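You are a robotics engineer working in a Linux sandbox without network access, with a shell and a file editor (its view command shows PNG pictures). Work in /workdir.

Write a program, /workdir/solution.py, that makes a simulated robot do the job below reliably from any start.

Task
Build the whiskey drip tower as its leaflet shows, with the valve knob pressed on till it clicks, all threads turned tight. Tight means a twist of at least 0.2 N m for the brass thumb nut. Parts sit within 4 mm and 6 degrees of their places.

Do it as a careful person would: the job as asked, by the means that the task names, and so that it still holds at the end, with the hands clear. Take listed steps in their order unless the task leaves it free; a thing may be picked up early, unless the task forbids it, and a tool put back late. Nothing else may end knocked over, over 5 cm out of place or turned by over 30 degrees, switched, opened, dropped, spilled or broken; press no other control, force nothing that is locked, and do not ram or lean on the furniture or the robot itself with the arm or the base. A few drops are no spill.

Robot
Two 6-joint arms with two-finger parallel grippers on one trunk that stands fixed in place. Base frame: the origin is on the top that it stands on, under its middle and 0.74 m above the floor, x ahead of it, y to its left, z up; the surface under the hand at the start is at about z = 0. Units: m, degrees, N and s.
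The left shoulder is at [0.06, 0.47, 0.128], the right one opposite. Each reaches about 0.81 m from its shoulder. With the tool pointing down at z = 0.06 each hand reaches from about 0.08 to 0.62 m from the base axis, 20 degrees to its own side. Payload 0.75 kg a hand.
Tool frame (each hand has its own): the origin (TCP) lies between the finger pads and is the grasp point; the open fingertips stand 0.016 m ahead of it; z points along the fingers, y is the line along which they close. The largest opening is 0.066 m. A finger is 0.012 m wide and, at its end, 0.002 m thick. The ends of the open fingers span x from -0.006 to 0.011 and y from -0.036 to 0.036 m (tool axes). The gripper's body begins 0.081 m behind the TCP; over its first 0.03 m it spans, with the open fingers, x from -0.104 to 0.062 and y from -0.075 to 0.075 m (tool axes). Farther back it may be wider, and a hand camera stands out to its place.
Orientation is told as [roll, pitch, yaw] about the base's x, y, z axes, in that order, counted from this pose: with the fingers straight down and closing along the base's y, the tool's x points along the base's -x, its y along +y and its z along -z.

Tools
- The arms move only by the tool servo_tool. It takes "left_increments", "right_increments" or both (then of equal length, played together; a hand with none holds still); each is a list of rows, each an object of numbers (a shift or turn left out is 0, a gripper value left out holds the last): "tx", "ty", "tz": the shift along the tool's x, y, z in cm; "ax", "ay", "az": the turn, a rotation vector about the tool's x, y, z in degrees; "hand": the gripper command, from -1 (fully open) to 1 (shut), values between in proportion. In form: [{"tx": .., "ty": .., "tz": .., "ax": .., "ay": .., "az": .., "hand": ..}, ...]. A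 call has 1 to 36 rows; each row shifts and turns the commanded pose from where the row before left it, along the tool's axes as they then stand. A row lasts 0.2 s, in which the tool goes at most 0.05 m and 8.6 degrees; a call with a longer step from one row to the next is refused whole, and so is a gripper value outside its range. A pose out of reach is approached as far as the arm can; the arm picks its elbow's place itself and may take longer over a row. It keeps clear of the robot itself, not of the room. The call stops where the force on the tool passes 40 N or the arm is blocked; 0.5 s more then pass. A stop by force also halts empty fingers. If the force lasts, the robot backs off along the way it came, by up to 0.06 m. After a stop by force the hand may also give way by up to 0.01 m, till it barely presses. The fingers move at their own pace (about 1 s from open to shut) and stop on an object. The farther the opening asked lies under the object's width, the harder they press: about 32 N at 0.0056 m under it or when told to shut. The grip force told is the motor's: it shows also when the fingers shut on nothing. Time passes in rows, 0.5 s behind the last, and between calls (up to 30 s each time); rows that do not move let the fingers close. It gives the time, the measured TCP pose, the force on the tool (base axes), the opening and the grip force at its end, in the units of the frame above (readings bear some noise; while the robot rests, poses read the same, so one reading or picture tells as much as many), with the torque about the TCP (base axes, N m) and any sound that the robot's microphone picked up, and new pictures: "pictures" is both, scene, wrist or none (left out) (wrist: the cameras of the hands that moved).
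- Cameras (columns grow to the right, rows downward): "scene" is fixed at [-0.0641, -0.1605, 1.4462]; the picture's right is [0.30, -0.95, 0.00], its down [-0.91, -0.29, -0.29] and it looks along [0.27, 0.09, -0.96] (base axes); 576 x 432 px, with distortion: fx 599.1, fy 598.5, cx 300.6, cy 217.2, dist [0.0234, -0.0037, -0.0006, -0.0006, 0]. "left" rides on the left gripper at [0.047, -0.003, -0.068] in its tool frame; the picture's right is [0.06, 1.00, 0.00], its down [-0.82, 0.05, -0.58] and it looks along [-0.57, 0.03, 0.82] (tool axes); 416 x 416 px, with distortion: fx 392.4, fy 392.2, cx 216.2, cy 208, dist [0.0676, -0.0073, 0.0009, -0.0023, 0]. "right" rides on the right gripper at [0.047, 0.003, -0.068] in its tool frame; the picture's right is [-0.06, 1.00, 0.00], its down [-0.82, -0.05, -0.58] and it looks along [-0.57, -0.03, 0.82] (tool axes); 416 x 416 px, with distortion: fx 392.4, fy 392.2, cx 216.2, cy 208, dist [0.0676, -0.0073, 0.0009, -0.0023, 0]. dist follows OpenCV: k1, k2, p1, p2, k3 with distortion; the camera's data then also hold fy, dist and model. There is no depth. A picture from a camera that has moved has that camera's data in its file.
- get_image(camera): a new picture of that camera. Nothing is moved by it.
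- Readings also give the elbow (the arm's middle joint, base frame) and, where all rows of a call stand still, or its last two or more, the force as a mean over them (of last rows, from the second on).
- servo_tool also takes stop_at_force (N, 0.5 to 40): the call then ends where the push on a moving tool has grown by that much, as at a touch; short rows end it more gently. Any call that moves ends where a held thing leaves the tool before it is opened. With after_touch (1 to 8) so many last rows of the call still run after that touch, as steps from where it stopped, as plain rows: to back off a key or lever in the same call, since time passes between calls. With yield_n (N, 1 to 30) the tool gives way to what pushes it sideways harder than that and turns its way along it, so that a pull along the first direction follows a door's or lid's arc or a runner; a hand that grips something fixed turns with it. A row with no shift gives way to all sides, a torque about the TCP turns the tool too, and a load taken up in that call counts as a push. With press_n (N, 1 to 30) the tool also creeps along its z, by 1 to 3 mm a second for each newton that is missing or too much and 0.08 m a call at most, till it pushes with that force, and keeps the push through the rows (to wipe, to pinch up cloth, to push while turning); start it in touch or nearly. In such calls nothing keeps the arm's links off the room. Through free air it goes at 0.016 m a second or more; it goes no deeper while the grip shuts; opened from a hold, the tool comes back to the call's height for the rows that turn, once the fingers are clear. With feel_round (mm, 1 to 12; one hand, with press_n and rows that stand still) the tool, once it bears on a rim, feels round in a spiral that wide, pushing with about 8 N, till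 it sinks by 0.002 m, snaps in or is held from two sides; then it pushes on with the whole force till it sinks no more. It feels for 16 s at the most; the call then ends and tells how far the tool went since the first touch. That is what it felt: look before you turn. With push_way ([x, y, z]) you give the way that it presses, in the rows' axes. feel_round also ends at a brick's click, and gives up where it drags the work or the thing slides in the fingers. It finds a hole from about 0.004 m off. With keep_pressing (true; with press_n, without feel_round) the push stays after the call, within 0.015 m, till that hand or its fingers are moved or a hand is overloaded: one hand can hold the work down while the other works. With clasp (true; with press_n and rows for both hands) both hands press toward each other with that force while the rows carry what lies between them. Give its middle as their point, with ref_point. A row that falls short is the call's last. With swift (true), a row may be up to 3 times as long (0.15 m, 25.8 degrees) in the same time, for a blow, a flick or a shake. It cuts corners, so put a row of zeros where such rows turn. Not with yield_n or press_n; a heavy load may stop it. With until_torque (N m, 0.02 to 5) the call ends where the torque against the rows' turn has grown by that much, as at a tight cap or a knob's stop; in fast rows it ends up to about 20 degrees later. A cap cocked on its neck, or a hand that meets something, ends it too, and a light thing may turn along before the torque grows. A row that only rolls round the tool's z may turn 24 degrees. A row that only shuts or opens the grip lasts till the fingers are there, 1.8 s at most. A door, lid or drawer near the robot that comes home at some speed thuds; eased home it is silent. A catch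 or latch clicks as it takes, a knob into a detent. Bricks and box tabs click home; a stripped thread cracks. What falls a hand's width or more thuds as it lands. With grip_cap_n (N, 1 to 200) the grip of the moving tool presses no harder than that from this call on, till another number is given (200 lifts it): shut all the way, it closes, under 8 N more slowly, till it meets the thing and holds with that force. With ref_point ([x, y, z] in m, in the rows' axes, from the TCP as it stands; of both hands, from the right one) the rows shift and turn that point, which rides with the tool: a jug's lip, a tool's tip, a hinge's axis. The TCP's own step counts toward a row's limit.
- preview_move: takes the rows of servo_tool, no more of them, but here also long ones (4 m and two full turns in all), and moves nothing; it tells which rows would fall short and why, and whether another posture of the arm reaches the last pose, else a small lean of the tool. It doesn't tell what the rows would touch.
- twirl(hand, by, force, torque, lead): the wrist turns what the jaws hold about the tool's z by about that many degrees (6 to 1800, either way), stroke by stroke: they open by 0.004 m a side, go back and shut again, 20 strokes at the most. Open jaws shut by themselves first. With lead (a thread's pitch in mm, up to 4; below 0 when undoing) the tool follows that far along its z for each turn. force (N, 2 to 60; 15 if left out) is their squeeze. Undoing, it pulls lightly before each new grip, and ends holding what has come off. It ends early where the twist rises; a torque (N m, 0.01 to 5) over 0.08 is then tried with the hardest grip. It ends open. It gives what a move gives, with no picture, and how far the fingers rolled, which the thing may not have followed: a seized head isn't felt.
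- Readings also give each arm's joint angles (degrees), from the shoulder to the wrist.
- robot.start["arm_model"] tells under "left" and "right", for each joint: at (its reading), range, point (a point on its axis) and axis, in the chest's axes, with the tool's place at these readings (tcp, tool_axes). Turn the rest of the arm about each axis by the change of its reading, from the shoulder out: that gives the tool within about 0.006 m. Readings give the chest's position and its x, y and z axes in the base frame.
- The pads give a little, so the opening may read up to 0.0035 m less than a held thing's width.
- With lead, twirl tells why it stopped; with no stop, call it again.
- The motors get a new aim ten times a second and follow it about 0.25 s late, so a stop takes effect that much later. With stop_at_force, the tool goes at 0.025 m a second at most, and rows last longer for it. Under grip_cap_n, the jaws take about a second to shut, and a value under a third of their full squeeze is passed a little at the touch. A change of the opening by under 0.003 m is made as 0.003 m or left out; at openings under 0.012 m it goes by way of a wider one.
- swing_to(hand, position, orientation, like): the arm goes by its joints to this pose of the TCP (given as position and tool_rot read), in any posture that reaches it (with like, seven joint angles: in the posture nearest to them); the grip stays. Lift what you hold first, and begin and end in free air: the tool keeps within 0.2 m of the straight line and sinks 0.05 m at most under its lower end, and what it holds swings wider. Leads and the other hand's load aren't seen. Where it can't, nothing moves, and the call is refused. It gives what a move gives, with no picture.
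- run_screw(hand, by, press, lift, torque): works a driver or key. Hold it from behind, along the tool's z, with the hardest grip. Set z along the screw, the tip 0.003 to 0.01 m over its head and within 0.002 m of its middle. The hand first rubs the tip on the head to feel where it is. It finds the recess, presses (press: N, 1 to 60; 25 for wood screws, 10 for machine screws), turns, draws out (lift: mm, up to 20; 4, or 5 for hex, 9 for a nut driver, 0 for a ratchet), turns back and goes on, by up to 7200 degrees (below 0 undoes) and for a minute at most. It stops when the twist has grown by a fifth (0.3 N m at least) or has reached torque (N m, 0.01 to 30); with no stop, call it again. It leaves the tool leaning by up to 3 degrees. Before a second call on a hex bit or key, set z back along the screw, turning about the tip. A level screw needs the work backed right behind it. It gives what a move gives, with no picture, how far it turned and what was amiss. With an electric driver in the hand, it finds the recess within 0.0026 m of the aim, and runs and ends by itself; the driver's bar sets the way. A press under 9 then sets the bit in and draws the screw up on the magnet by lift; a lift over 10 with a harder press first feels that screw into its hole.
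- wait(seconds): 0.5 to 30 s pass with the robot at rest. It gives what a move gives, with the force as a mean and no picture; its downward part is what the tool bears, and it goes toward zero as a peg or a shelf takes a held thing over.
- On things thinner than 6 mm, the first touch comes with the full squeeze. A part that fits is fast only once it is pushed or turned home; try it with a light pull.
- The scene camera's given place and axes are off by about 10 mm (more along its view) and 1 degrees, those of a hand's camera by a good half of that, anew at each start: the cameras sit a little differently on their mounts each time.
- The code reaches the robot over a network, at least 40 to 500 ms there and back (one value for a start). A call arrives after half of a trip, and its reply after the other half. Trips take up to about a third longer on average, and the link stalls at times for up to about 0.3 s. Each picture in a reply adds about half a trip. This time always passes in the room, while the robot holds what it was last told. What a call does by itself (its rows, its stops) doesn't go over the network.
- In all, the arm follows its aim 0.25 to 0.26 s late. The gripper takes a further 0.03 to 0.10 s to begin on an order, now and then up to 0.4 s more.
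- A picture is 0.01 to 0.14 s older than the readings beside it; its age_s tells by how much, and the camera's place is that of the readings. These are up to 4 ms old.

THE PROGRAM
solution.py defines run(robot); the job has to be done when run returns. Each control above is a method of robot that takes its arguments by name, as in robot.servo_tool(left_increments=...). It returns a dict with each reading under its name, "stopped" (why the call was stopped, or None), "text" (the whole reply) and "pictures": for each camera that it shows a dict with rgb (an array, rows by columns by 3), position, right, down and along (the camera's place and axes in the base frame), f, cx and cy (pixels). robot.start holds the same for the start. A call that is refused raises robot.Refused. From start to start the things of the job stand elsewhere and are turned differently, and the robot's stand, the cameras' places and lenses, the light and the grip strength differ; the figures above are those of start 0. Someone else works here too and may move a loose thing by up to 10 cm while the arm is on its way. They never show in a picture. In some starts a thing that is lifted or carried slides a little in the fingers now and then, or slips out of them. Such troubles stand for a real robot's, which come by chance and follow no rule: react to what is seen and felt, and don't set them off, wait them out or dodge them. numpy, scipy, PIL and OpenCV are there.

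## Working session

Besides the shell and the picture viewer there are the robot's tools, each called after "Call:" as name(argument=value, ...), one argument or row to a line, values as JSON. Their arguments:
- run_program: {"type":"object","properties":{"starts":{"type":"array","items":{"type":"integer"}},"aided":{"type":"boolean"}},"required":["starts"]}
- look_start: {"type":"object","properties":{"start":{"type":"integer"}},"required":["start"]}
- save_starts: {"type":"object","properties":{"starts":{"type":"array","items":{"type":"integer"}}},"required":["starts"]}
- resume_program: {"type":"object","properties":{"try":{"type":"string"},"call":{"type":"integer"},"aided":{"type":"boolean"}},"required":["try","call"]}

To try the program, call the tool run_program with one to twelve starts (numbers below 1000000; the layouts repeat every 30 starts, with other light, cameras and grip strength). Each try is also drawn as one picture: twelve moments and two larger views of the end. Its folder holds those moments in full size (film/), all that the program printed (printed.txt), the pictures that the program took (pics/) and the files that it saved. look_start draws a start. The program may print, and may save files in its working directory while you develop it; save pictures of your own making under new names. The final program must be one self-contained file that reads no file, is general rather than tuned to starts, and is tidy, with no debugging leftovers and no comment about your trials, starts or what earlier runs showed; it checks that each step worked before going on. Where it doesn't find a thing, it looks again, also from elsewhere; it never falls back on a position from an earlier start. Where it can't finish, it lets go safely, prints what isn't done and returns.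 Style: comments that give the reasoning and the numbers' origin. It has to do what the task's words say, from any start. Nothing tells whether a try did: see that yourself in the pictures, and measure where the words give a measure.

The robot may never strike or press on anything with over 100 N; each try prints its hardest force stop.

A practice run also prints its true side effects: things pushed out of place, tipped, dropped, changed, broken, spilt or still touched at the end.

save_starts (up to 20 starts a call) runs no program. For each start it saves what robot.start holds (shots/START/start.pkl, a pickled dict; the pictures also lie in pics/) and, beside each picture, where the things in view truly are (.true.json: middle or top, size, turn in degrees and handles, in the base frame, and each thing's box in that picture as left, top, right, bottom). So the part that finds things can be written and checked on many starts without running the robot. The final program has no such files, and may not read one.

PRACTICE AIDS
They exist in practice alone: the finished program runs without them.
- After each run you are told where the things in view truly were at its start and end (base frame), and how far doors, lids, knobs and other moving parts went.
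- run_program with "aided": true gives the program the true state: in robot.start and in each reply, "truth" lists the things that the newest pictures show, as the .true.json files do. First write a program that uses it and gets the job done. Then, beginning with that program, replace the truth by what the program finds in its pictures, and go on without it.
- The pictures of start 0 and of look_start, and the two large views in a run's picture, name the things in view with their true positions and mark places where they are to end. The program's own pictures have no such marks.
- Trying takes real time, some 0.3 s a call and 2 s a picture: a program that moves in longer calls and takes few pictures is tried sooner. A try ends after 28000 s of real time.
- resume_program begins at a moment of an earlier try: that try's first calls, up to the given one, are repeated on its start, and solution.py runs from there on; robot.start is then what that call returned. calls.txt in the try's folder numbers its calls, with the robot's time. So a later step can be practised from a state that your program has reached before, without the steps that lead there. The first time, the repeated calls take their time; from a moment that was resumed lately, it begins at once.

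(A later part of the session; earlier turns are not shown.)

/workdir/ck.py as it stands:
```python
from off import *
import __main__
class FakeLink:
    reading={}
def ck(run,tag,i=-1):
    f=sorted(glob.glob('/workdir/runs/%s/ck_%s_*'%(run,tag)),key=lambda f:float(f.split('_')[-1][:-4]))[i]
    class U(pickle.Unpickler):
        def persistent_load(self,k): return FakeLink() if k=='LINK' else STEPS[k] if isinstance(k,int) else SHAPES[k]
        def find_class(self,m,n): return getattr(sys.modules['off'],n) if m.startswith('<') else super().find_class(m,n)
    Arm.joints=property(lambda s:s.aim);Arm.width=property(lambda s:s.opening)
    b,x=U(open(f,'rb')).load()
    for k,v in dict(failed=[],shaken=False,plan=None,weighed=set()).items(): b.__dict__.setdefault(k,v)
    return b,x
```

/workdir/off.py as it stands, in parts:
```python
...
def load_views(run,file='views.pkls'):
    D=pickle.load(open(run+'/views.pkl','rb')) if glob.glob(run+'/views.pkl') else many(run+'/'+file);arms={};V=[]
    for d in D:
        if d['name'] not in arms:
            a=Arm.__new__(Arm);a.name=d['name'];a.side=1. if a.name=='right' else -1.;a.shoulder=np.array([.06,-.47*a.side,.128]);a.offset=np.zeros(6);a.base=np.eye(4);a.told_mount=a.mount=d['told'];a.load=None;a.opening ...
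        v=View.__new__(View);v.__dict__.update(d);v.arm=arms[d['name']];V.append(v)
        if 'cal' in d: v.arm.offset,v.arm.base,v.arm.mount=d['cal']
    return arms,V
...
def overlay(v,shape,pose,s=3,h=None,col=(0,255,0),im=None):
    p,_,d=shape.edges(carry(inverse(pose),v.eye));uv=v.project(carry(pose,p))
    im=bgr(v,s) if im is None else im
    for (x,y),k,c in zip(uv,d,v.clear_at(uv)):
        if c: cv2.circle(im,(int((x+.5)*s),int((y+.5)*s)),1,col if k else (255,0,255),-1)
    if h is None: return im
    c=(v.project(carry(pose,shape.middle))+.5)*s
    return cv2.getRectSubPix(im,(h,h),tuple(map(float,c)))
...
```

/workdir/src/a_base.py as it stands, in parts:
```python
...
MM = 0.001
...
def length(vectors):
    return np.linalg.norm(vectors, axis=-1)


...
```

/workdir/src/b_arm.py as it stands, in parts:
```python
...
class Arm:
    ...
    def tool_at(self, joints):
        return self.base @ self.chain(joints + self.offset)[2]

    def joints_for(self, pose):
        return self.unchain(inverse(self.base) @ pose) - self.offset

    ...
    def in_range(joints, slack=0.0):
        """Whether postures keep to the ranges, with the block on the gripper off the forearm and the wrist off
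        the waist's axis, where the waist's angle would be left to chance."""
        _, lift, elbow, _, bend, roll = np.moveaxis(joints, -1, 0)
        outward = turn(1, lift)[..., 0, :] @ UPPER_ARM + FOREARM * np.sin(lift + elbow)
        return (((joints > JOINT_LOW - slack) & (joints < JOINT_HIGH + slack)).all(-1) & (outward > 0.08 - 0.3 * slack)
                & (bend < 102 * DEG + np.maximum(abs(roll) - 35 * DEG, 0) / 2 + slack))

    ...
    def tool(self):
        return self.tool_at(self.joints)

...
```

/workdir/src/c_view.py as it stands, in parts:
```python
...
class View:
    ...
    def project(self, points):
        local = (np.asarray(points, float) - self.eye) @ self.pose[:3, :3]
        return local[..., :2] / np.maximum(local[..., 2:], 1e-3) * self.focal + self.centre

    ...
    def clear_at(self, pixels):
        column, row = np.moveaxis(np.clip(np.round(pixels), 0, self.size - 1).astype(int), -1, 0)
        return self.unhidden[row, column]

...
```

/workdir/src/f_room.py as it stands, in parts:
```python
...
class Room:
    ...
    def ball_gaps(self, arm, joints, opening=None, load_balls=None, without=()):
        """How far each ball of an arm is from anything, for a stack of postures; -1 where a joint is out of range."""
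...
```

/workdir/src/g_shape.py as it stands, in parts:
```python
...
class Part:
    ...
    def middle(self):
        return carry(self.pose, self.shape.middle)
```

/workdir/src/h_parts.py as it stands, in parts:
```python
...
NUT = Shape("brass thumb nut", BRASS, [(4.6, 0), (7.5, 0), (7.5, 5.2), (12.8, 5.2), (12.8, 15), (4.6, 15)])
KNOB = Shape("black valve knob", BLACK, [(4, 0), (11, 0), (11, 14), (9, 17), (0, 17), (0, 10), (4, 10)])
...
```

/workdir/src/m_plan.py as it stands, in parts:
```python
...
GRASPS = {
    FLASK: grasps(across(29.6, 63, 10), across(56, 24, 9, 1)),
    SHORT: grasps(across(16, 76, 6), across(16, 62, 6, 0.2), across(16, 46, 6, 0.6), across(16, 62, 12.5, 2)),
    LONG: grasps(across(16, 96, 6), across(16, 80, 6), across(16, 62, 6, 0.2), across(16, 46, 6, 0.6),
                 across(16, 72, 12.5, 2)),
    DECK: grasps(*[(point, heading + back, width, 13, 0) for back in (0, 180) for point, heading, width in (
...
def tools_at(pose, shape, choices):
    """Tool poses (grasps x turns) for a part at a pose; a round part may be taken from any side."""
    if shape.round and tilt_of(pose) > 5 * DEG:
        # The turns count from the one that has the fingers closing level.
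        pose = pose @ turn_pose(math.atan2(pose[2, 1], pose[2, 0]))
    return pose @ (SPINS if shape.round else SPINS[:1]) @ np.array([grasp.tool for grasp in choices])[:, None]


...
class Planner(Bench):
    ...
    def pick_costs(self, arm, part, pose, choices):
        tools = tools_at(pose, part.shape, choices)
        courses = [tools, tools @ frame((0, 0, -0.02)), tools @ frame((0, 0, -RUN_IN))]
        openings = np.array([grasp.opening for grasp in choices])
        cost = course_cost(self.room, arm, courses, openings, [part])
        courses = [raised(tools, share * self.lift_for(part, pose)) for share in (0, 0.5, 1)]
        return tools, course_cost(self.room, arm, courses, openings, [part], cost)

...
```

```bash
cd /workdir && cat src/f_room.py; grep -n "def ways_of_lying" -A32 src/j_find.py; cat off.py
```

```text
# ---------------------------------------------------------------- keeping clear

def drum(pose, radius, bottom, top):
    """An obstacle: a cylinder along the z of `pose`."""
    return pose @ frame((0, 0, (bottom + top) / 2)), (radius, 0.0, (top - bottom) / 2)


def block(pose, low, high):
    """An obstacle: a box between two corners given in the axes of `pose`."""
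    low, high = np.array(low, float), np.array(high, float)
    return pose @ frame((low + high) / 2), tuple((high - low) / 2)


def distances(points, solids):
    """How far each point is outside the nearest of the solids."""
    points = points.astype(np.float32)
    nearest = np.full(points.shape[:-1], 1.0, np.float32)
    flat = points.reshape(-1, 3)
    low, high = flat.min(0) - 0.08, flat.max(0) + 0.08
    for pose, half in solids:
        extent = abs(pose[:3, :3]) @ (half[0], half[1] or half[0], half[2])
        if (pose[:3, 3] + extent < low).any() or (pose[:3, 3] - extent > high).any():
            continue
        x, y, z = abs(pose[:3, :3].T.astype(np.float32) @ (flat - pose[:3, 3].astype(np.float32)).T)
        over = [x - half[0], y - half[1]] if half[1] else [np.sqrt(x * x + y * y) - half[0]]
        over.append(z - half[2])
        outside = np.sqrt(sum(np.maximum(side, 0) ** 2 for side in over))
        np.minimum(nearest, (outside + np.minimum(np.maximum.reduce(over), 0)).reshape(nearest.shape), out=nearest)
    return nearest


# Balls (x, y, z, radius in mm, tool axes) that cover the gripper, as measured in pictures of it.
# A finger's y counts from its pad.
FINGER_BALLS = np.array([(side * x, y, z, radius) for side in (-1, 1) for x, y, z, radius in (
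    (3.5, 1.5, 15, 2), (5, 3, 9, 3), (7.5, 4.5, 1, 4.5), (8.5, 7, -9, 7), (9, 11, -21, 9),
    (12, 15, -35, 12), (13, 16, -49, 12), (7, 15, -64, 12))]) * MM
BODY_BALLS = np.array(
    [(x, y, -86, 16) for x in (-14, 6) for y in (-62, -44, -26, -9, 9, 26, 44, 62)]         # the rail
    + [(-27, 0, -90, 18), (25, 0, -86, 15), (50, 0, -76, 12), (50, 0, -88, 13)]             # plate, camera
    + [(x, y, z, 17) for x in (-101, -78) for y in (-11, 11) for z in (-106, -124)]         # the block opposite
    + [(-52, 0, -112, 20), (-15, 0, -115, 31), (0, 0, -150, 36), (0, 0, -195, 42)]) * MM    # motor and wrist
ARM_RADIUS = 0.04
MARGINS = (0.022, 0.011, 0.006, 0.003)      # how far a way through free air keeps from things, if it can


def hand_balls(opening):
    one = FINGER_BALLS + (0, opening / 2, 0, 0)
    return np.vstack([one, one * (1, -1, 1, 1), BODY_BALLS])


def arm_balls(arm, joints, opening, load_balls=None):
    """Centres (poses x balls x 3) and radii of the balls that cover an arm and what it holds."""
    elbow, wrist, _ = arm.chain(joints + arm.offset)
    balls = hand_balls(opening) if load_balls is None else np.vstack([hand_balls(opening), load_balls])
    links = [elbow + share * (wrist - elbow) for share in np.linspace(0, 0.85, 6)]
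    # The upper arm runs straight out and only then bends toward the elbow.
    upper = (turn(2, arm.side * joints[:, 0]) @ turn(1, joints[:, 1]))[..., 2]
    links += [arm.shoulder + reach * upper for reach in (0.16, 0.23, 0.3)]
    centres = np.concatenate([carry(arm.tool_at(joints), balls[:, :3]), np.stack(links, 1)], 1)
    return centres, np.r_[balls[:, 3], [ARM_RADIUS] * 5, 0.035, 0.045, 0.05, 0.055]


def arm_solids(arm, joints):
    """An arm as an obstacle to the other one, and to its sight."""
    elbow, wrist, _ = arm.chain(joints + arm.offset)
    tool, pad = arm.tool_at(joints), arm.opening / 2
    fingers = [block(tool @ turn_pose(side), (-x, pad + inner, back), (x, pad + outer, front))
               for side in (0, math.pi) for x, inner, outer, back, front in
               np.array([(9, 0, 6, 4, 17), (14, 0, 14, -18, 4), (24, 3, 27, -72, -18)]) * MM]
    return fingers + [block(tool, (-0.03, -0.077, -0.097), (0.03, 0.077, -0.07)),
                      block(tool, (0, -0.012, -0.1), (0.064, 0.012, -0.066)),
                      block(tool, (-0.118, -0.028, -0.14), (0, 0.028, -0.09)), drum(tool, 0.045, -0.24, -0.09),
                      drum(frame(elbow, upright_to(wrist - elbow)), ARM_RADIUS, -0.04, FOREARM)]


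class Room:
    """All that an arm must not touch, and ways around it."""

    def __init__(self, arms):
        self.arms = arms
        self.parts = []
        here = np.eye(4)
        # The table, the walls that close in on it, the camera mast, and the room that the robot keeps around the
        # arms' bases (as preview_move tells).
        self.fixed = [block(here, (-1, -1, -1), (2, 1, 0)), block(here, (0.69, -1, -1), (2, 1, 2)),
                      block(here, (-1, 0.62, -1), (2, 2, 2)), block(here, (-1, -2, -1), (2, -0.58, 2)),
                      drum(here, 0.055, 0, 0.03), drum(here, 0.035, 0, 2)]
        self.fixed += [drum(frame(arm.shoulder * (1, 1, 0)), radius, 0, top)
                       for arm in arms for radius, top in ((0.113, 0.086), (0.075, 0.16))]
        self.pegs = []      # what the decks lay on
        self.unseen = []    # stand-ins for things that have not been looked at yet
        self.bumps = []     # (arm, posture) where something unknown was met

    def known(self):
        """The parts, but for the trays, that stand where they are thought to."""
        return [part for part in self.parts
                if not part.astray and part.shape is not TRAY and all(part is not arm.load for arm in self.arms)]

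    def solids(self, arm, without=()):
        solids = self.fixed + self.pegs
        for part in self.parts:
            if part not in without and all(part is not each.load for each in self.arms):
                solids = solids + part.shape.solids(part.pose)
        for other in self.arms:
            if other is not arm:
                solids = solids + arm_solids(other, other.joints)
                if other.load and other.load not in without:
                    solids = solids + other.load.shape.solids(other.tool @ other.hold)
        return solids

    def ball_gaps(self, arm, joints, opening=None, load_balls=None, without=()):
        """How far each ball of an arm is from anything, for a stack of postures; -1 where a joint is out of range."""
        joints = np.asarray(joints, float)
        flat = joints.reshape(-1, 6)
        opening = arm.opening if opening is None else opening
        gaps = np.full((len(flat), len(arm_balls(arm, np.zeros((1, 6)), opening, load_balls)[1])), -1.0)
        usable = np.flatnonzero(arm.in_range(flat, 4 * DEG))
        solids = self.solids(arm, without) + self.unseen
        for first in range(0, len(usable), 400):
            some = usable[first:first + 400]
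            centres, radii = arm_balls(arm, flat[some], opening, load_balls)
            gaps[some] = distances(centres, solids) - radii
        return gaps.reshape(joints.shape[:-1] + gaps.shape[-1:])

    def gaps(self, arm, joints, **options):
        return self.ball_gaps(arm, joints, **options).min(-1)

    def crowding(self, arm, joints, opening, without=()):
        """A cost for working in each of a stack of postures: near 0 in the open, infinite where it cannot be done."""
        gaps = self.ball_gaps(arm, joints, opening, without=without)
        # The fingertips are placed to a millimetre or so; the rest of the hand and the arm are known less well.
        needed = np.full(gaps.shape[-1], 12 * MM)
        balls = hand_balls(opening)
        needed[:len(balls)] = 1 * MM + 0.025 * length(balls[:, ::2][:, :2] - (0, 0.016))
        ease = np.maximum(gaps / needed, -2)
        spare = np.minimum(joints - JOINT_LOW, JOINT_HIGH - joints)
        cost = np.exp(0.7 * (1 - ease)).max(-1) + 0.1 * np.exp(0.7 * (1 - ease)).sum(-1)
        cost = cost + np.exp(-np.maximum(spare, 0) / (7 * DEG)).sum(-1) + 12 * np.maximum(1 - ease.min(-1), 0)
        # A load that sits 2 degrees askew in the hand moves the wrist by about 8 mm, so that much reach is kept in hand.
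        cost = cost + 2.5 * np.exp((length(arm.chain(joints)[1] - arm.shoulder) - FULL_REACH) / (8 * MM))
        # The balls err on the large side, so a slight overlap is dear but not ruled out.
        return np.where((gaps > 0.5 * needed - 2 * MM).all(-1) & arm.in_range(joints), cost, np.inf)

    def route(self, arm, start, goal, margin):
        """Corners of a free way in joint space: the shortest through a handful of lifted postures."""
        load_balls = arm.load.shape.balls(arm.hold) if arm.load else None
        ends = arm.tool_at(np.array([start, goal]))
        end_gaps = np.maximum(self.gaps(arm, [start, goal], load_balls=load_balls), -0.012)

        def free(joints):
            # Next to its ends a way may pass as near to things as the ends themselves do; a narrow one, all along.
            away = length(arm.tool_at(joints)[:, None, :3, 3] - ends[:, :3, 3])
            needed = np.minimum(margin, (end_gaps - 1 * MM + min(12 * margin - 0.03, 0.15) * away).min(1))
            for bumped, posture in self.bumps:
                needed[(bumped is arm) & (abs(joints - posture)[:, :5].max(1) < 4 * DEG)] = np.inf
            return self.gaps(arm, joints, load_balls=load_balls) >= needed

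        lifted = [raised(end @ frame((0, 0, -back)), up) for end in ends
                  for back in (0, 0.05, 0.11) for up in (0, 0.03, 0.06, 0.11, 0.18, 0.26) if back or up]
        lifted += [frame(up * UP - back * unit(end[:3, 2] * (1, 1, 0))) @ end for end in ends
                   for back in (0.05, 0.11) for up in (0.01, 0.03, 0.06, 0.11)]
        nodes = arm.joints_for(np.array(lifted))
        chance = np.random.default_rng(0)
        blocked, passed = set(), set()
        nodes = np.vstack([start, goal, nodes[arm.in_range(nodes) & free(np.nan_to_num(nodes))]])
        for _ in range(4):
            tips = arm.tool_at(nodes)[:, :3, 3]
            # Going along low down counts for more, since things there may have been moved unseen.
            low = np.clip(1.2 - np.minimum(tips[:, None, 2], tips[:, 2]) / 0.15, 0, 1)
            cost = (length(tips[:, None] - tips) + 3 * low * length(tips[:, None, :2] - tips[:, :2])
                    + 0.15 * abs(nodes[:, None] - nodes).max(-1) + 0.03)
            for _ in range(120):
                for i, j in blocked:
                    cost[i, j] = cost[j, i] = 0
                _, before = csgraph.dijkstra(cost, indices=0, return_predecessors=True)
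                if before[1] < 0:
                    break
                way = [1]
                while way[0]:
                    way.insert(0, before[way[0]])
                for i, j in zip(way, way[1:]):
                    if (i, j) not in passed:
                        count = 3 + int(max(length(tips[i] - tips[j]) / max(0.7 * margin, 0.006),
                                            abs(nodes[i] - nodes[j]).max() / (2.5 * DEG)))
                        if not free(np.linspace(nodes[i], nodes[j], count)[1:-1]).all():
                            blocked.add((i, j))
                            break
                        passed.add((i, j))
                else:
                    return nodes[way[1:]]
            extra = start + chance.random((60, 1)) * (goal - start) + chance.normal(size=(60, 6)) * 0.45
            extra = extra[arm.in_range(extra)]
            nodes = np.vstack([nodes, extra[free(extra)][:14]])
        return None

    def travel(self, arm, goal, margins=MARGINS):
        """Takes an arm through free air to a posture; a narrow way is taken slowly, with a stop at each corner."""
        for margin in margins:
            corners = self.route(arm, arm.joints, goal, margin)
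            if corners is not None:
                break
        else:
            raise NoWay("no free way for the %s arm" % arm.name)
        say('      travel', arm.name, len(corners), margin) if margin < 0.02 else 0 #D
        for leg in corners[:, None] if arm.load or margin < 0.02 else [corners]:
            path = np.vstack([arm.joints, arm.paced(leg, min(1.4 * margin + 0.005, 0.03))])
            try:
                arm.follow(path[1:])
            except Stopped as stop:
                if arm.load and not arm.holding:
                    raise
                reached = length(path - arm.joints).argmin()
                self.bumps.append((arm, path[min(reached + 1, len(path) - 1)]))
                arm.follow(arm.paced(path[reached::-1][:4], 0.015))
                raise NoWay(str(stop))

    def viewpoints(self, arm, target, ranges, elevations, margin=0.018, without=(), width=0.015):
        """Free postures whose camera has `target` in its middle and in plain sight; and their ways of looking."""
        heading, elevation, roll, distance = (grid.ravel() for grid in np.meshgrid(
            np.arange(0, 360, 20) * DEG, np.array(elevations) * DEG, np.arange(0, 360, 45) * DEG, ranges))
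        axes = turn(2, heading) @ turn(1, math.pi / 2 + elevation) @ turn(2, roll)
        eyes = target - axes[..., 2] * distance[:, None]
        joints = arm.joints_for(frame(eyes, axes) @ inverse(arm.mount))
        good = np.flatnonzero(arm.in_range(joints) & (abs(joints[:, 3]) < 100 * DEG))
        if len(good):
            share = np.linspace(0.1, 0.85, 14)[:, None, None]
            sight = distances(eyes[good] + share * (target - eyes[good]), self.solids(arm, without))
            good = good[(sight > width * share[..., 0]).all(0)]
        if len(good):
            good = good[self.gaps(arm, joints[good]) > margin]
        return joints[good], axes[good, :, 2]
116:def ways_of_lying(shape, pose):
117-    """The poses that a stubby part could be taken for from afar: upright, overturned, and on its side."""
118-    if shape not in (NUT, KNOB, LID, SPREADER):
119-        return []
120-    rotations = [np.eye(3), turn(0, math.pi), *turn(2, np.arange(12) * 30 * DEG) @ turn(1, math.pi / 2)]
121-    return list(frame(carry(pose, shape.middle), rotations) @ frame(-shape.middle))
122-
123-
124-def settled(shape, pose):
125-    """A part that is the same from both ends is taken as top up, and one that is all but upright as upright."""
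126-    if shape in (SHORT, LONG) and pose[2, 2] < 0:
127-        pose = pose @ frame(2 * shape.middle, turn(0, math.pi))
128-    if tilt_of(pose) < 2.5 * DEG + 0.6 * MM / max(shape.radius, shape.height / 2):
129-        middle = carry(pose, shape.middle)
130-        pose = frame(middle, upright_to(pose[:3, 2]).T) @ frame(-middle) @ pose
131-    return pose
132-
133-
134-def resting_places(room, low=BENCH_LOW, high=BENCH_HIGH):
135-    """Tile centres over a piece of the table, and over the plates that lie or stand there."""
136-    centres = np.array([(x, y, TRAY_TOP / 2) for x in np.arange(low[0], high[0], TILE)
137-                        for y in np.arange(low[1], high[1], TILE)])
138-    levels = [centres[distances(centres + 0.01 * UP, room.fixed[1:]) > 0]]
139-    for part in room.known():
140-        if not part.shape.round:
141-            local = carry(inverse(part.pose), levels[0])[:, :2]
142-            over = ((local > part.shape.plate[0, :2] - 0.01) & (local < part.shape.plate[1, :2] + 0.01)).all(1)
143-            levels.append(levels[0][over] * (1, 1, 0) + (part.pose[2, 3] + part.shape.plate[1, 2]) * UP)
144-    return np.vstack(levels)
145-
146-
147-def find_parts(shapes, views, centres, known):
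148-    """Looks for the shapes on the tiles, clear of the known parts: upright first, then leaning, lying or overturned."""
# offline helpers: rebuild arms and views from a dump
import glob,pickle,time,sys
for _f in sorted(glob.glob('/workdir/src/[a-y]_*.py')): exec(compile(open(_f).read(),_f,'exec'))
from show import mont
np.set_printoptions(precision=2,suppress=True,linewidth=220)
def many(f):
    f=open(f,'rb');D=[]
    while f.peek(): D.append(pickle.load(f))
    return D
def load_views(run,file='views.pkls'):
    D=pickle.load(open(run+'/views.pkl','rb')) if glob.glob(run+'/views.pkl') else many(run+'/'+file);arms={};V=[]
    for d in D:
        if d['name'] not in arms:
            a=Arm.__new__(Arm);a.name=d['name'];a.side=1. if a.name=='right' else -1.;a.shoulder=np.array([.06,-.47*a.side,.128]);a.offset=np.zeros(6);a.base=np.eye(4);a.told_mount=a.mount=d['told'];a.load=None;a.opening=OPEN;arms[a.name]=a
        v=View.__new__(View);v.__dict__.update(d);v.arm=arms[d['name']];V.append(v)
        if 'cal' in d: v.arm.offset,v.arm.base,v.arm.mount=d['cal']
    return arms,V
def bgr(v,s=1): return cv2.resize(v.rgb[...,::-1],None,fx=s,fy=s,interpolation=cv2.INTER_CUBIC)
def overlay(v,shape,pose,s=3,h=None,col=(0,255,0),im=None):
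    p,_,d=shape.edges(carry(inverse(pose),v.eye));uv=v.project(carry(pose,p))
    im=bgr(v,s) if im is None else im
    for (x,y),k,c in zip(uv,d,v.clear_at(uv)):
        if c: cv2.circle(im,(int((x+.5)*s),int((y+.5)*s)),1,col if k else (255,0,255),-1)
    if h is None: return im
    c=(v.project(carry(pose,shape.middle))+.5)*s
    return cv2.getRectSubPix(im,(h,h),tuple(map(float,c)))
def ortho(V,z,p=1.5):
    x,y=np.meshgrid(np.arange(-50,850,p),np.arange(-700,700,p),indexing='ij');P=np.stack([x,y,0*x+z],-1)[::-1,::-1]*MM;acc=0;w=0
    for v in V:
        uv=v.project(P);m=v.clear_at(uv)*unit(v.eye-P)[...,2]**8
        acc=acc+m[...,None]*sample(v.rgb,uv)[...,::-1];w=w+m
    im=(acc/(w[...,None]+1e-9)).astype(np.uint8)
    for yy in range(-600,601,100):
        for xx in range(0,801,100): cv2.circle(im,(int((700-yy)/p),int((850-xx)/p)),2,(255,0,0),-1)
    return im
def say(*a): LOUD and print(*a)
LOUD=False
def shot(*a): pass
SHAPES={s.name:s for s in list(globals().values()) if isinstance(s,Shape)}
def load_shot(run,n):
    D,G=pickle.load(open(glob.glob('runs/%s*'%run)[-1]+'/dbg/%03d.pkl'%n,'rb'));V=[]
    for d in D:
        a=Arm.__new__(Arm);a.name=d['name'];a.offset,a.base,a.mount=d['cal'];v=View.__new__(View);v.__dict__.update(d);v.arm=a;V.append(v)
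    return V,[(SHAPES[n],p) for n,p in G]
```

```bash
cd /workdir && cat > t41.py <<'EOF'
from ck import *
rows=[]
for r,sh in (('046_start115',KNOB),('046_start117',NUT),('046_start124',NUT),('046_start118',KNOB)):
    b,_=ck(r,'trouble',-1)
    p=[p for p in b.room.parts if p.shape is sh and not p.fitted][0]
    arms,V=load_views('runs/'+r)
    for a in b.arms: x=arms[a.name];x.offset,x.base,x.mount=a.offset,a.base,a.mount
    for v in V: v.tool=v.arm.tool_at(v.joints);v.pose=v.tool@v.arm.mount
    V=[v for v in V if v.clear_at(v.project(p.middle[None]))[0]]
    V=sorted(V,key=lambda v:length(v.eye-p.middle))[:5]
    rows.append(np.hstack([overlay(v,sh,p.pose,4,240) for v in V]+[np.zeros((240,240,3),np.uint8)]*(5-len(V))))
    ch=GRASPS[sh]
    for arm in b.arms:
        tools=tools_at(p.pose,sh,ch);J=arm.joints_for(tools);ok=arm.in_range(J)
        if not ok.any(): print(r,arm.name,'no reach');continue
        g=np.full(ok.shape,-1.);w=np.zeros(ok.shape,int)
        for i,c in enumerate(ch):
            if ok[i].any():
                x=b.room.ball_gaps(arm,J[i][ok[i]],c.opening,without=[p]);g[i][ok[i]]=x.min(-1);w[i][ok[i]]=x.argmin(-1)
        i,j=np.unravel_index(g.argmax(),g.shape)
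        print(r,arm.name,ok.sum(),'best gap %.1f ball %d'%(g[i,j]/MM,w[i,j]),ch[i].lean,'z',tools[i,j][:3,2],'y',tools[i,j][:3,1],'pick',b.pick_costs(arm,p,p.pose,ch)[1].min())
cv2.imwrite('v/a.png',np.vstack(rows))
EOF
python3 t41.py
```

```text
046_start115 left 1012 best gap -13.6 ball 50 31 z [-0.   -0.89 -0.45] y [ 0.73  0.3  -0.61] pick inf
046_start115 right 688 best gap -4.3 ball 24 80 z [ 0.4   0.01 -0.92] y [0.87 0.31 0.38] pick inf
046_start117 left 2180 best gap -3.0 ball 16 -80 z [ 0.1   0.33 -0.94] y [0.84 0.48 0.26] pick inf
046_start117 right no reach
046_start124 left 2270 best gap -8.8 ball 0 72 z [-0.03  0.43 -0.9 ] y [-1.   -0.08 -0.  ] pick inf
046_start124 right no reach
046_start118 left 944 best gap 5.1 ball 50 -64 z [ 0.87 -0.24 -0.44] y [ 0.27  0.96 -0.  ] pick inf
046_start118 right 3190 best gap 10.0 ball 16 8 z [-0.12  0.07 -0.99] y [0.51 0.86 0.  ] pick 0.04600399479427375
```

View /workdir/v/a.png

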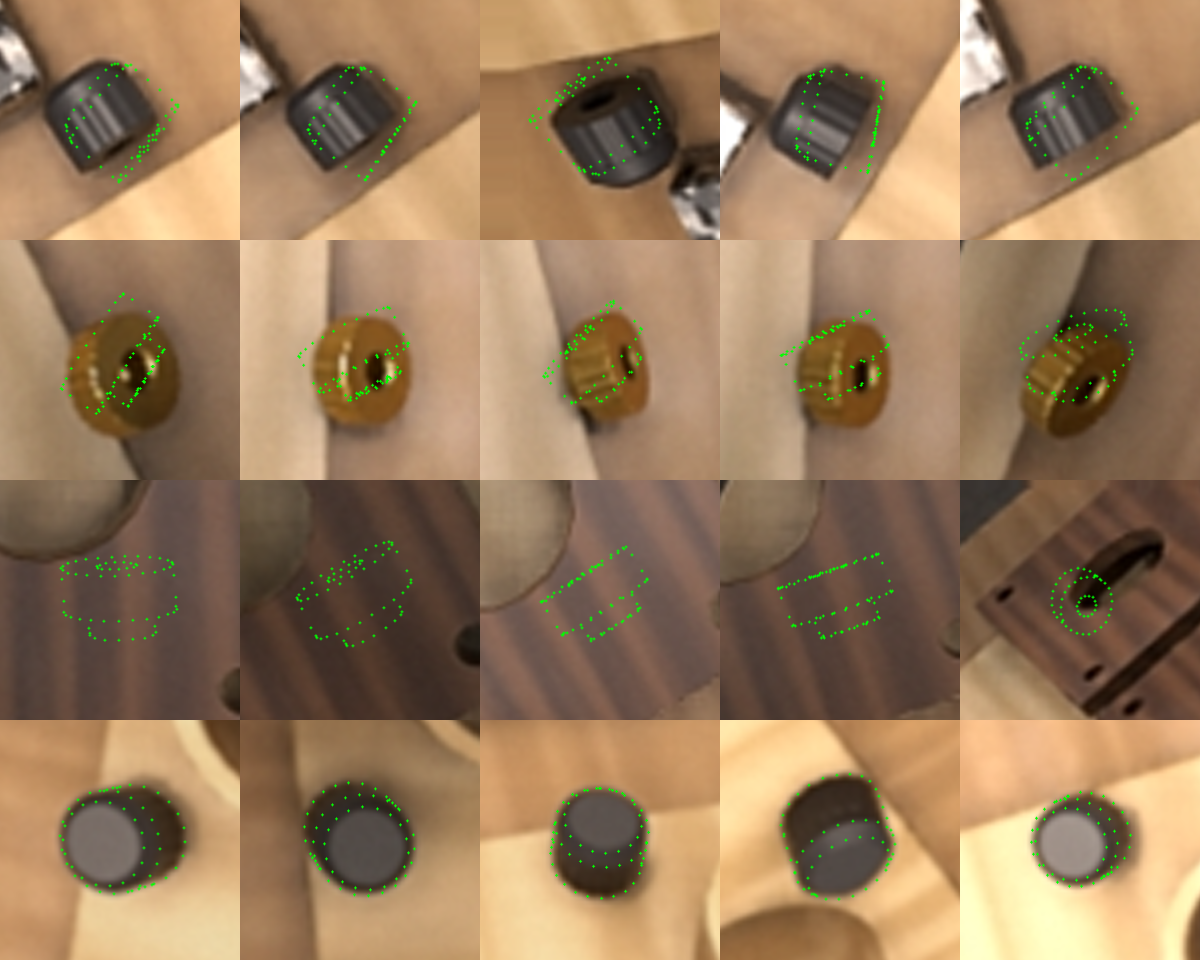

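```bash
cd /workdir && sed -n 1,115p src/j_find.py; sed -n 147,222p src/j_find.py
```

```text
# ---------------------------------------------------------------- finding parts

TILE = 0.03
TILE_SHIFTS = np.array([(x, y, 0) for x in range(-5, 5) for y in range(-5, 5)]) * TILE / 10
TRAY_TOP, DECK_REST = 0.008, 0.02
BENCH_LOW, BENCH_HIGH = np.array([-0.01, -0.56]), np.array([0.74, 0.59])


@functools.cache
def outlines(shape, count=72):
    """A fixed number of edge points and directions, as seen from 0, 10, ... 180 degrees off the shape's axis."""
    found = []
    for angle in np.arange(19) * 10 * DEG * shape.round:
        points, ways, direct = shape.edges(shape.middle + 0.3 * turn(1, angle + 0.01)[:, 2])
        chosen = np.flatnonzero(direct)[np.linspace(0, direct.sum() - 1, count).astype(int)]
        found.append((points[chosen] - shape.middle, ways[chosen]))
    return np.array(found)


@functools.cache
def rests(shape, tilts):
    """Rotations in which a shape may lie, so close that its rim is within 4 mm of one; and its middle's height."""
    if not shape.round:
        rotations = np.tile(turn(2, np.arange(0, 360, 4) * DEG), (2, 1, 1))
        return rotations, np.repeat([DECK_REST - TRAY_TOP / 2, 0], 90) + shape.middle[2]
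    arm = math.hypot(shape.radius / 2, shape.height / 2)
    rotations = np.concatenate([turn(2, np.linspace(0, 2 * math.pi, 1 + int(arm * math.sin(tilt * DEG) / 0.0013),
                                                    endpoint=False)) @ turn(1, tilt * DEG) for tilt in tilts])
    return rotations, -((shape.skin - shape.middle) @ rotations[:, 2].T).min(0)


def views_of(views, point, count):
    """The views that show most of the room around a point, from ways as unlike as can be."""
    around = point + 0.025 * np.vstack([np.eye(3), -np.eye(3), np.zeros(3)])
    worth = np.array([view.clear_at(view.project(around)).mean() / length(view.eye - point) for view in views])
    ways = unit(np.array([view.eye for view in views]) - point)
    chosen, apart = [], np.full(len(views), 0.6)
    while len(chosen) < count and (worth * apart).max() > 0.1:
        chosen.append(np.argmax(worth * apart))
        apart = np.minimum(apart, length(ways - ways[chosen[-1]]))
    return [views[i] for i in chosen]


def tile_scores(shape, tilts, centre, views):
    """How well each way of lying, at each spot of a tile, matches the edges in the views."""
    rotations, heights = rests(shape, tilts)
    middles = centre + heights[:, None] * UP
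    total, seen = 0, 60
    for view in views:
        sight = (unit(view.eye - middles)[:, None] @ rotations)[:, 0]
        facing = rotations @ turn(2, np.arctan2(sight[:, 1], sight[:, 0]) * shape.round)
        edges = outlines(shape)[np.round(np.arccos(np.clip(sight[:, 2], -1, 1)) / (10 * DEG)).astype(int)]
        points, ways = np.moveaxis(edges @ np.swapaxes(facing, 1, 2)[:, None], 1, 0)
        pixels = view.project(points + middles[:, None])
        along = view.project(points + middles[:, None] + MM * ways) - pixels
        kind = np.round(np.arctan2(along[..., 1], along[..., 0]) * 8 / math.pi).astype(int) % 8
        maps, clear = view.edge_maps, view.clear_at(pixels)
        column, row = np.moveaxis(np.round(pixels / 2).astype(int) + MAP_RIM, -1, 0)
        spots = np.where(clear, (kind * maps.shape[1] + row) * maps.shape[2] + column, 0)
        shifts = np.round((view.project(middles[0] + TILE_SHIFTS) - view.project(middles[0])) / 2).astype(int)
        total = total + maps.take(spots[..., None] + shifts @ (1, maps.shape[2]), mode="clip").sum(1, np.int16)
        seen = seen + clear.sum(1)
    return total / (100.0 * seen[:, None])


def right_shade(shape, pose, views):
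    """Whether what lies at a pose has the shape's brightness and redness."""
    inner = carry(pose, shape.middle + 0.7 * (shape.skin - shape.middle))
    colours = []
    for view in views:
        pixels = view.project(inner)
        pixels = pixels[view.clear_at(pixels)]
        if len(pixels):
            colours.append(sample(view.soft, pixels[None])[0] - view.wood)
    if not colours:
        return False
    red, green, blue = np.vstack(colours).T
    shade = np.array([np.median(red + green + blue) / 3, np.median(red - blue)])
    return bool(((shade > shape.shade[0]) & (shade < shape.shade[1])).all())


def overlap(first, second):
    """Whether two things (with a shape and a pose) could not both be where they are said to be."""
    if {first.shape, second.shape} in NESTING and max(tilt_of(first.pose), tilt_of(second.pose)) < 20 * DEG:
        return False
    return any((distances(carry(a.pose, a.shape.middle + 0.7 * (a.shape.skin - a.shape.middle)),
                          b.shape.solids(b.pose)) < 0).mean() > 0.15 for a, b in ((first, second), (second, first)))


def sightings(shape, tilts, tiles, views, known, count):
    """Fitted guesses at the places that look most like a shape; `tiles` are (centre, views)."""
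    rotations, heights = rests(shape, tilts)
    matches = []
    for centre, near in tiles:
        # A deck is slow to try in all its turns, so only where the dark wood is.
        if shape.round or right_shade(shape, frame(centre + 0.01 * UP), near):
            scores = tile_scores(shape, tilts, centre, near)
            rest, shift = np.unravel_index(scores.argmax(), scores.shape)
            middle = centre + TILE_SHIFTS[shift] + heights[rest] * UP
            matches.append((scores.max(), frame(middle, rotations[rest]) @ frame(-shape.middle), near))
    guesses = []
    for score, pose, near in sorted(matches, key=lambda match: -match[0])[:60]:
        guess = Guess(shape, pose, 4 * MM, 8 * DEG if shape.round else (1 * DEG, 1 * DEG, 3 * DEG))
        middle = carry(pose, shape.middle)
        if len(guesses) == count or score < 0.2:
            break
        if (all(length(middle - carry(other.pose, shape.middle)) > 0.015 for other in guesses)
                and right_shade(shape, pose, near) and not any(overlap(guess, part) for part in known)):
            guesses += fit([guess], views_of(views, middle, 6), (3, 1.5, 0.8))
            guess.score = (guess.score + score) / 2
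    return guesses


def find_parts(shapes, views, centres, known):
    """Looks for the shapes on the tiles, clear of the known parts: upright first, then leaning, lying or overturned."""
    tiles = [(centre, views_of(views, centre + 0.025 * UP, 5)) for centre in centres]
    tiles = [tile for tile in tiles if len(tile[1]) > 1]
    missing, found, guesses = list(shapes), [], []
    # A fair match is taken only once no other way of lying has given a good one.
    for tilts, enough in (((0, 13), 0.5), ((26, 40, 55, 68, 90), 0.5), ((180,), 0.39)):
        guesses += [guess for shape in dict.fromkeys(missing) if shape not in (DECK, STAND) or not tilts[0]
                    for guess in sightings(shape, tilts, tiles, views, known + found, missing.count(shape) + 3)]
        for guess in sorted(guesses, key=lambda guess: -guess.score):
            if (guess.shape in missing and guess.score > enough
                    and not any(overlap(guess, part) for part in known + found)):
                missing.remove(guess.shape)
                found.append(Part(guess.shape, settled(guess.shape, guess.pose)))
                say('   found', guess.shape.name, guess.pose[:3, 3] / MM, 'tilt %.0f score %.2f' % (tilt_of(guess.pose) / DEG, guess.score)) #D
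    return found


def find_foot(views, slab):
    """The foot's pose, from the slab's outline; of its four turns only one has the rods in their places."""
    half, pitch = 0.2, 1.5 * MM
    hits, looks = np.sum([granite_in(view, slab, half, pitch) for view in views], 0)
    granite = cv2.morphologyEx((hits > 0.5 * looks).astype(np.uint8), cv2.MORPH_CLOSE, np.ones((7, 7)))
    granite = cv2.morphologyEx(granite, cv2.MORPH_OPEN, cv2.getStructuringElement(cv2.MORPH_ELLIPSE, (31, 31)))
    outlines_found = cv2.findContours(granite, cv2.RETR_EXTERNAL, cv2.CHAIN_APPROX_NONE)[0]
    if not outlines_found:
        raise Trouble("the foot's slab does not show")
    middle, _, angle = cv2.minAreaRect(max(outlines_found, key=cv2.contourArea))
    middle = np.r_[slab[:2] - half + pitch * np.array(middle), 0]
    turns = [fit([Guess(FOOT, frame(middle, turn(2, (angle + more) * DEG)) @ frame(-FOOT.plate.mean(0) * (1, 1, 0)),
                        (5 * MM, 5 * MM, 0.1 * MM), (0.05 * DEG, 0.05 * DEG, 3 * DEG))], views[::3], (5, 3, 1.5))[0]
             for more in (0, 90, 180, 270)]
    best = max(turns, key=lambda guess: guess.score)
    best = fit([Guess(FOOT, best.pose, (2 * MM, 2 * MM, 0.01 * MM), (0.01 * DEG, 0.01 * DEG, DEG))], views,
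               (3, 1.5, 0.8))[0]
    if best.score < 0.55:
        raise Trouble("the foot does not look as it should")
    return Part(FOOT, best.pose)


def find_leaflet(views):
    """Obstacles for the leaflet, a pale A3 sheet that leans back by 30 degrees, its stand and the wall behind."""
    centre, half, pitch = np.array([0.55, 0.0]), 0.45, 3 * MM
    hits = looks = 0
    for view in views:
        top, seen = view.from_above(centre, 0, half, pitch)
        top = np.log(top.astype(np.float32) + 20) - view.wood
        hits, looks = hits + (seen & (top[..., 0] - top[..., 2] < -0.2) & (top.mean(-1) > 0.05)), looks + seen
    pale = (hits / np.maximum(looks, 1)).astype(np.float32)
    # Its lower edge: pale for a strip behind it, not so before it and beside it.
    pattern = np.full((160, 16), -1.0, np.float32)
    pattern[10:150, 6:] = 1
    match = cv2.filter2D(pale, -1, pattern, anchor=(6, 80))[:, :int((0.66 - centre[0] + half) / pitch)]
    row, column = np.unravel_index(match.argmax(), match.shape)
    corner = frame((*(centre - half + pitch * np.array([column, row])), 0))
    return [block(corner @ frame(rotation=turn(1, 30 * DEG)), (-0.006, -0.218, -0.02), (0.06, 0.218, 0.305)),
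            block(corner, (0.05, -0.218, 0), (0.3, 0.218, 0.08)), block(corner, (0.195, -1, -1), (1, 1, 2))]


def find_trays(views, parts):
    """The two trays and the ring stands, which may be hidden by what stands in them.

    The decks lie side by side at the far end of one tray. On the other, the valve rod's holder is fixed 0.1 m behind
    the middle, one ring stand in the middle and one 0.1 m to the left of it.
    """
    def tray_near(pose):
        guess = Guess(TRAY, pose, (6 * MM, 6 * MM, 0.01 * MM), (0.01 * DEG, 0.01 * DEG, 2 * DEG))
        return Part(TRAY, fit([guess], views, (0, 3, 1.5))[0].pose)

    found = [tray_near(frame((part.pose[0, 3] - 0.1, part.pose[1, 3], 0))) for part in parts if part.shape is HOLDER]
    found += [Part(STAND, tray.pose @ frame((0, left, TRAY_TOP))) for tray in found for left in (0, 0.1)]
    decks = [part.pose for part in parts if part.shape is DECK]
    if len(decks) == 2:
        middle = (decks[0][:3, 3] + decks[1][:3, 3]) / 2 * (1, 1, 0)
        found.append(tray_near(frame(middle, decks[0][:3, :3]) @ frame((0, -0.057, 0))))
    return found
```

```bash
cd /workdir && cat src/k_survey.py
```

```text
# ---------------------------------------------------------------- getting to know the bench

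ROD_TIP = 0.25
TALLEST_LOOSE = 0.125       # a long spacer on its tray, and a little more


class Bench:
    """The arms, what they know of the bench, and how they look at it."""

    def __init__(self, robot):
        self.link = Link(robot)
        self.arms = [Arm(self.link, name) for name in ("left", "right")]
        self.room = Room(self.arms)
        self.foot = None
        self.shaken = False     # whether the tower may have been pushed since it was last found
        self.marks = []     # the slab's speckles in some views: places in the foot's axes, and descriptors

    def other(self, arm):
        return self.arms[arm is self.arms[0]]

    def nearer_arm(self, point):
        return self.arms[int(point[1] < 0)]

    def park(self, arm):
        """High over the arm's own end of the table, out of the other one's way."""
        home = arm.joints_for(frame((0.33, -0.41 * arm.side, 0.33), leaning(math.pi, -10 * DEG)))
        if abs(arm.joints - home).max() > 4 * DEG:
            self.room.travel(arm, home)

    def rise(self, arm):
        """The hands start lower than the rods' tips, so they go straight up, leaning as far as the reach asks."""
        start = arm.tool
        outward = unit((start[:3, 3] - arm.shoulder) * (1, 1, 0))
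        for lean in range(0, 60, 8):
            goal = frame((*start[:2, 3], 0.32), nudge(np.r_[0, 0, 0, np.cross(outward, UP) * lean * DEG])[:3, :3]
                         @ start[:3, :3])
            path = arm.straight(goal)
            if arm.in_range(path, 8 * DEG).all() and arm.in_range(path[-1]):
                arm.follow(arm.paced(path, 0.02))
                return
        raise Trouble("the %s hand cannot rise" % arm.name)

    def look_at(self, arm, target, ranges, elevations, prefer=None, **options):
        """A picture of `target` from the handiest free posture; `prefer` adds a cost to (postures, ways of looking)."""
        postures, sights = self.room.viewpoints(arm, np.asarray(target, float), ranges, elevations, **options)
        cost = 0.25 * abs(postures - arm.joints).max(1) + 0.1 * abs(postures[:, 3])
        if prefer:
            cost += prefer(postures, sights)
        for best in np.argsort(cost)[:4]:
            try:
                self.room.travel(arm, postures[best])
            except NoWay:
                continue
            return arm.look()
        return None

    def watch(self, arm, point, without, ranges=(0.16, 0.2, 0.25), elevations=(8, 20, 35, 50)):
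        """Two close pictures of a point, from ways as nearly level and as nearly square to each other as can be."""
        without = without + [part for part in self.room.parts if part.shape.glassy]
        if arm.opening < OPEN - 2 * MM:
            arm.grip(OPEN)
        postures, sights = self.room.viewpoints(arm, point, ranges, elevations, 0.026, without)
        eyes = (arm.tool_at(postures) @ arm.mount)[:, :3, 3]
        level = unit(sights * (1, 1, 0))
        cost = 1.5 * sights[:, 2] ** 2 + 5 * length(eyes - point) + 0.1 * abs(postures[:, 3])
        alike = 3 * (level @ level.T) ** 2 + 0.15 * abs(postures[:, None] - postures).max(-1, initial=0)
        ahead = (cost + alike).min(1, initial=np.inf)
        views = []
        for tries in range(min(7, len(postures))):
            best = np.argmin(cost + ahead + 0.15 * abs(postures - arm.joints).max(1))
            cost[best] = np.inf
            try:
                # A narrow way is taken only if there is no other out of where the arm is.
                self.room.travel(arm, postures[best], MARGINS if tries > 1 and not views else MARGINS[:1])
            except NoWay:
                continue
            views.append(arm.look())
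            ahead = alike[best]
            if len(views) == 2:
                break
        return views

    def overview(self, arm, spots):
        """Pictures from about 0.38 m up, as nearly straight down on each spot as the arm can get."""
        views = [self.look_at(arm, (x, y, 0.1), (0.28, 0.33), (85, 72, 60, 48), without=self.room.parts,
                              prefer=lambda _, sights: 1.5 * sights[:, 2]) for x, y in spots]
        return [view for view in views if view]

    def find_slab(self):
        """The slab's middle, to a few centimetres, since the cameras are not calibrated yet."""
        centre, half, pitch = np.array([0.38, 0.0]), 0.45, 1.5 * MM
        hits = looks = 0
        for y in (0.04, 0.26):
            for arm in self.arms:
                for view in self.overview(arm, [(x, -y * arm.side) for x in (0.44, 0.26)]):
                    granite, seen = granite_in(view, centre, half, pitch)
                    hits, looks = hits + granite.astype(np.float32), looks + seen.astype(np.float32)
                self.park(arm)
            share = cv2.blur(hits / np.maximum(looks, 1), (100, 100))
            if share.max() > 0.5:
                rows, columns = np.nonzero(share > 0.9 * share.max())
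                return np.r_[centre - half + pitch * np.array([columns.mean(), rows.mean()]), SLAB_TOP]
        raise Trouble("the foot is nowhere to be seen")

    def slab_views(self, arm, slab, count=7):
        """Views with the joints as unlike as can be, and the slab off the middle, which tells range from scale."""
        postures = np.vstack([self.room.viewpoints(arm, slab + 0.06 * turn(2, angle)[:, 0], (0.32, 0.42), (50, 68))[0]
                              for angle in np.arange(4) * math.pi / 2])
        chosen = [postures[np.argmin(length(postures - arm.joints))]]
        while len(chosen) < count:
            apart = length((postures[:, None] - np.array(chosen)) * (2, 2, 2, 1, 1, 0.7)).min(1)
            chosen.append(postures[np.argmax(apart)])
        views = []
        for joints in sorted(chosen, key=lambda joints: joints[5]):
            try:
                self.room.travel(arm, joints)
            except NoWay:
                continue
            views.append(arm.look())
        return views

    def sweep(self, arm, shift=0.0):
        """Pictures of the arm's whole half of the table."""
        return self.overview(arm, [(x + shift, (shift - y) * arm.side) for row, y in enumerate((0.46, 0.33, 0.2, 0.06))
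                                   for x in (0.14, 0.3, 0.45, 0.59)[::1 if row % 2 else -1]])

    def survey(self):
        """Calibrates both arms and finds the foot, the furniture and the parts."""
        here, room = np.eye(4), self.room
        for arm in self.arms:
            self.rise(arm)
        room.unseen = [block(here, (0.1, -0.3, 0), (0.8, 0.3, ROD_TIP + 0.01))]
        for arm in self.arms:
            self.park(arm)
        slab = self.find_slab()
        room.unseen = [block(here, (0.0, -0.38, 0), (0.8, 0.38, TALLEST_LOOSE)),
                       block(here, (0.15, -0.6, 0), (0.8, 0.6, TALLEST_LOOSE)),
                       block(here, (0.55, -0.32, 0), (0.8, 0.28, ROD_TIP + 0.02)), drum(frame(slab), 0.12, 0, ROD_TIP)]
        views = []
        for arm in self.arms:
            views += self.sweep(arm) + self.slab_views(arm, slab)
            self.park(arm)
        for more in (10, 13, 0):
            near = [view for view in views if view.clear_at(view.project(slab))]
            used, left_over = calibrate(near, slab)
            say('calibrate', len(near), len(used), left_over / MM) #D
            if left_over < 0.25 * MM and all(sum(view.arm is arm for view in used) >= 5 for arm in self.arms):
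                break
            if not more:
                raise Trouble("the cameras could not be calibrated")
            for arm in self.arms:
                views += self.slab_views(arm, slab, more)
                self.park(arm)
        for view in views:
            if view not in used:
                view.place()
        for view in views: vdump(view) #D
        self.foot = find_foot(near, slab)
        self.foot.fitted = True
        room.parts.append(self.foot)
        self.learn_slab(near)
        leaflet = find_leaflet(views)
        room.fixed[1:2] = leaflet[::-1]
        # The stands are looked for only so that they are not taken for something else.
        found = find_parts(KIT + [STAND] * 2, views, resting_places(room), room.known())
        self.take_in([part for part in found if part.shape is not STAND])
        # A part that was overlooked could be run into long before its turn comes.
        for shape in (collections.Counter(KIT) - collections.Counter(part.shape for part in found)).elements():
            with contextlib.suppress(Trouble):
                self.take_in(self.search(shape))
        room.parts += find_trays(views, room.parts)
        room.unseen = []
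        say('foot', self.foot.pose[:3, 3] / MM, yaw_of(self.foot.pose) / DEG, 'trays', [(p.pose[:2, 3] / MM, round(yaw_of(p.pose) / DEG)) for p in room.parts if p.shape is TRAY], 'parts', len(room.parts)) #D

    def learn_slab(self, views):
        middle = carry(self.foot.pose, (0, 0, SLAB_TOP))
        for view in views_of(views, middle, 4):
            bearings, descriptors = speckles(view, middle)
            self.marks.append((on_slab(inverse(self.foot.pose) @ view.pose, bearings), descriptors))

    def find_tower(self, arm):
        """Finds the foot again by its speckles, with all that stands on it, in case it has been pushed."""
        middle, pairs = carry(self.foot.pose, (0, 0, SLAB_TOP)), [np.zeros((0, 4))]
        for ranges in ((0.28, 0.34), (0.42,)):
            for view in self.watch(arm, middle + 0.02 * UP, self.room.parts, ranges, (35, 50)):
                bearings, descriptors = speckles(view, middle, 0.22)
                for places, known in self.marks:
                    found = pair_up(known, descriptors)
                    pairs.append(np.c_[places[found[:, 0]], on_slab(view.pose, bearings[found[:, 1]])])
            before, now = np.hsplit(np.vstack(pairs), 2)
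            matrix, agree = cv2.estimateAffinePartial2D(before / MM, now / MM) if len(now) > 60 else (None, None)
            if matrix is not None and agree.sum() > 60:
                rotation, agree = turn(2, yaw_of(matrix)), agree.ravel() > 0
                foot = frame((*(now - before @ rotation[:2, :2].T)[agree].mean(0), self.foot.pose[2, 3]), rotation)
                moved = foot @ inverse(self.foot.pose)
                say('   tower', (foot[:3, 3] - self.foot.pose[:3, 3]) / MM, 'yaw %.2f' % (yaw_of(moved) / DEG), agree.sum()) #D
                for part in self.room.parts:
                    if part.fitted:
                        part.pose = moved @ part.pose
                self.shaken = False
                return
        raise Trouble("the foot does not show")

    def take_in(self, parts):
        for part in parts:
            if part.shape is HELD_VALVE:
                self.room.parts += [Part(HOLDER, part.pose), Part(VALVE, part.pose @ frame((0, 0, 3 * MM)))]
            else:
                self.room.parts.append(part)

    def search(self, shape, around=None, keep_out=()):
        """Looks for a part that was moved, dropped or overlooked: first around a point, then all over the table."""
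        room, shapes, views = self.room, [shape], []
        if shape is VALVE and all(part.shape is not HOLDER for part in room.parts):
            shapes = [HELD_VALVE]
        free = [arm for arm in self.arms if not arm.load]
        try:
            if around is not None:
                room.unseen = [*keep_out, drum(frame(around * (1, 1, 0)), 0.14, 0, shape.height + DECK_REST)]
                for arm in sorted(free, key=lambda arm: length(arm.shoulder - around)):
                    views += self.overview(arm, [around[:2] + 0.07 * turn(2, angle)[:2, 0]
                                                 for angle in np.arange(5) * 72 * DEG])
                    self.park(arm)
                    places = resting_places(room, around[:2] - 0.15, around[:2] + 0.16)
                    if found := find_parts(shapes, views, places, room.known()):
                        return found
            room.unseen = [*keep_out, block(np.eye(4), (0.15, -0.6, 0), (0.8, 0.6, TALLEST_LOOSE))]
            for shift in (-0.03, 0.035):
                for arm in free:
                    views += self.sweep(arm, shift)
                    self.park(arm)
                if found := find_parts(shapes, views, resting_places(room), room.known()):
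                    return found
        finally:
            room.unseen = []
            for view in views: vdump(view, 'search %s %.0f' % (shape.name, self.link.reading['t'])) #D
        raise Trouble("the %s is nowhere to be seen" % shape.name)
```

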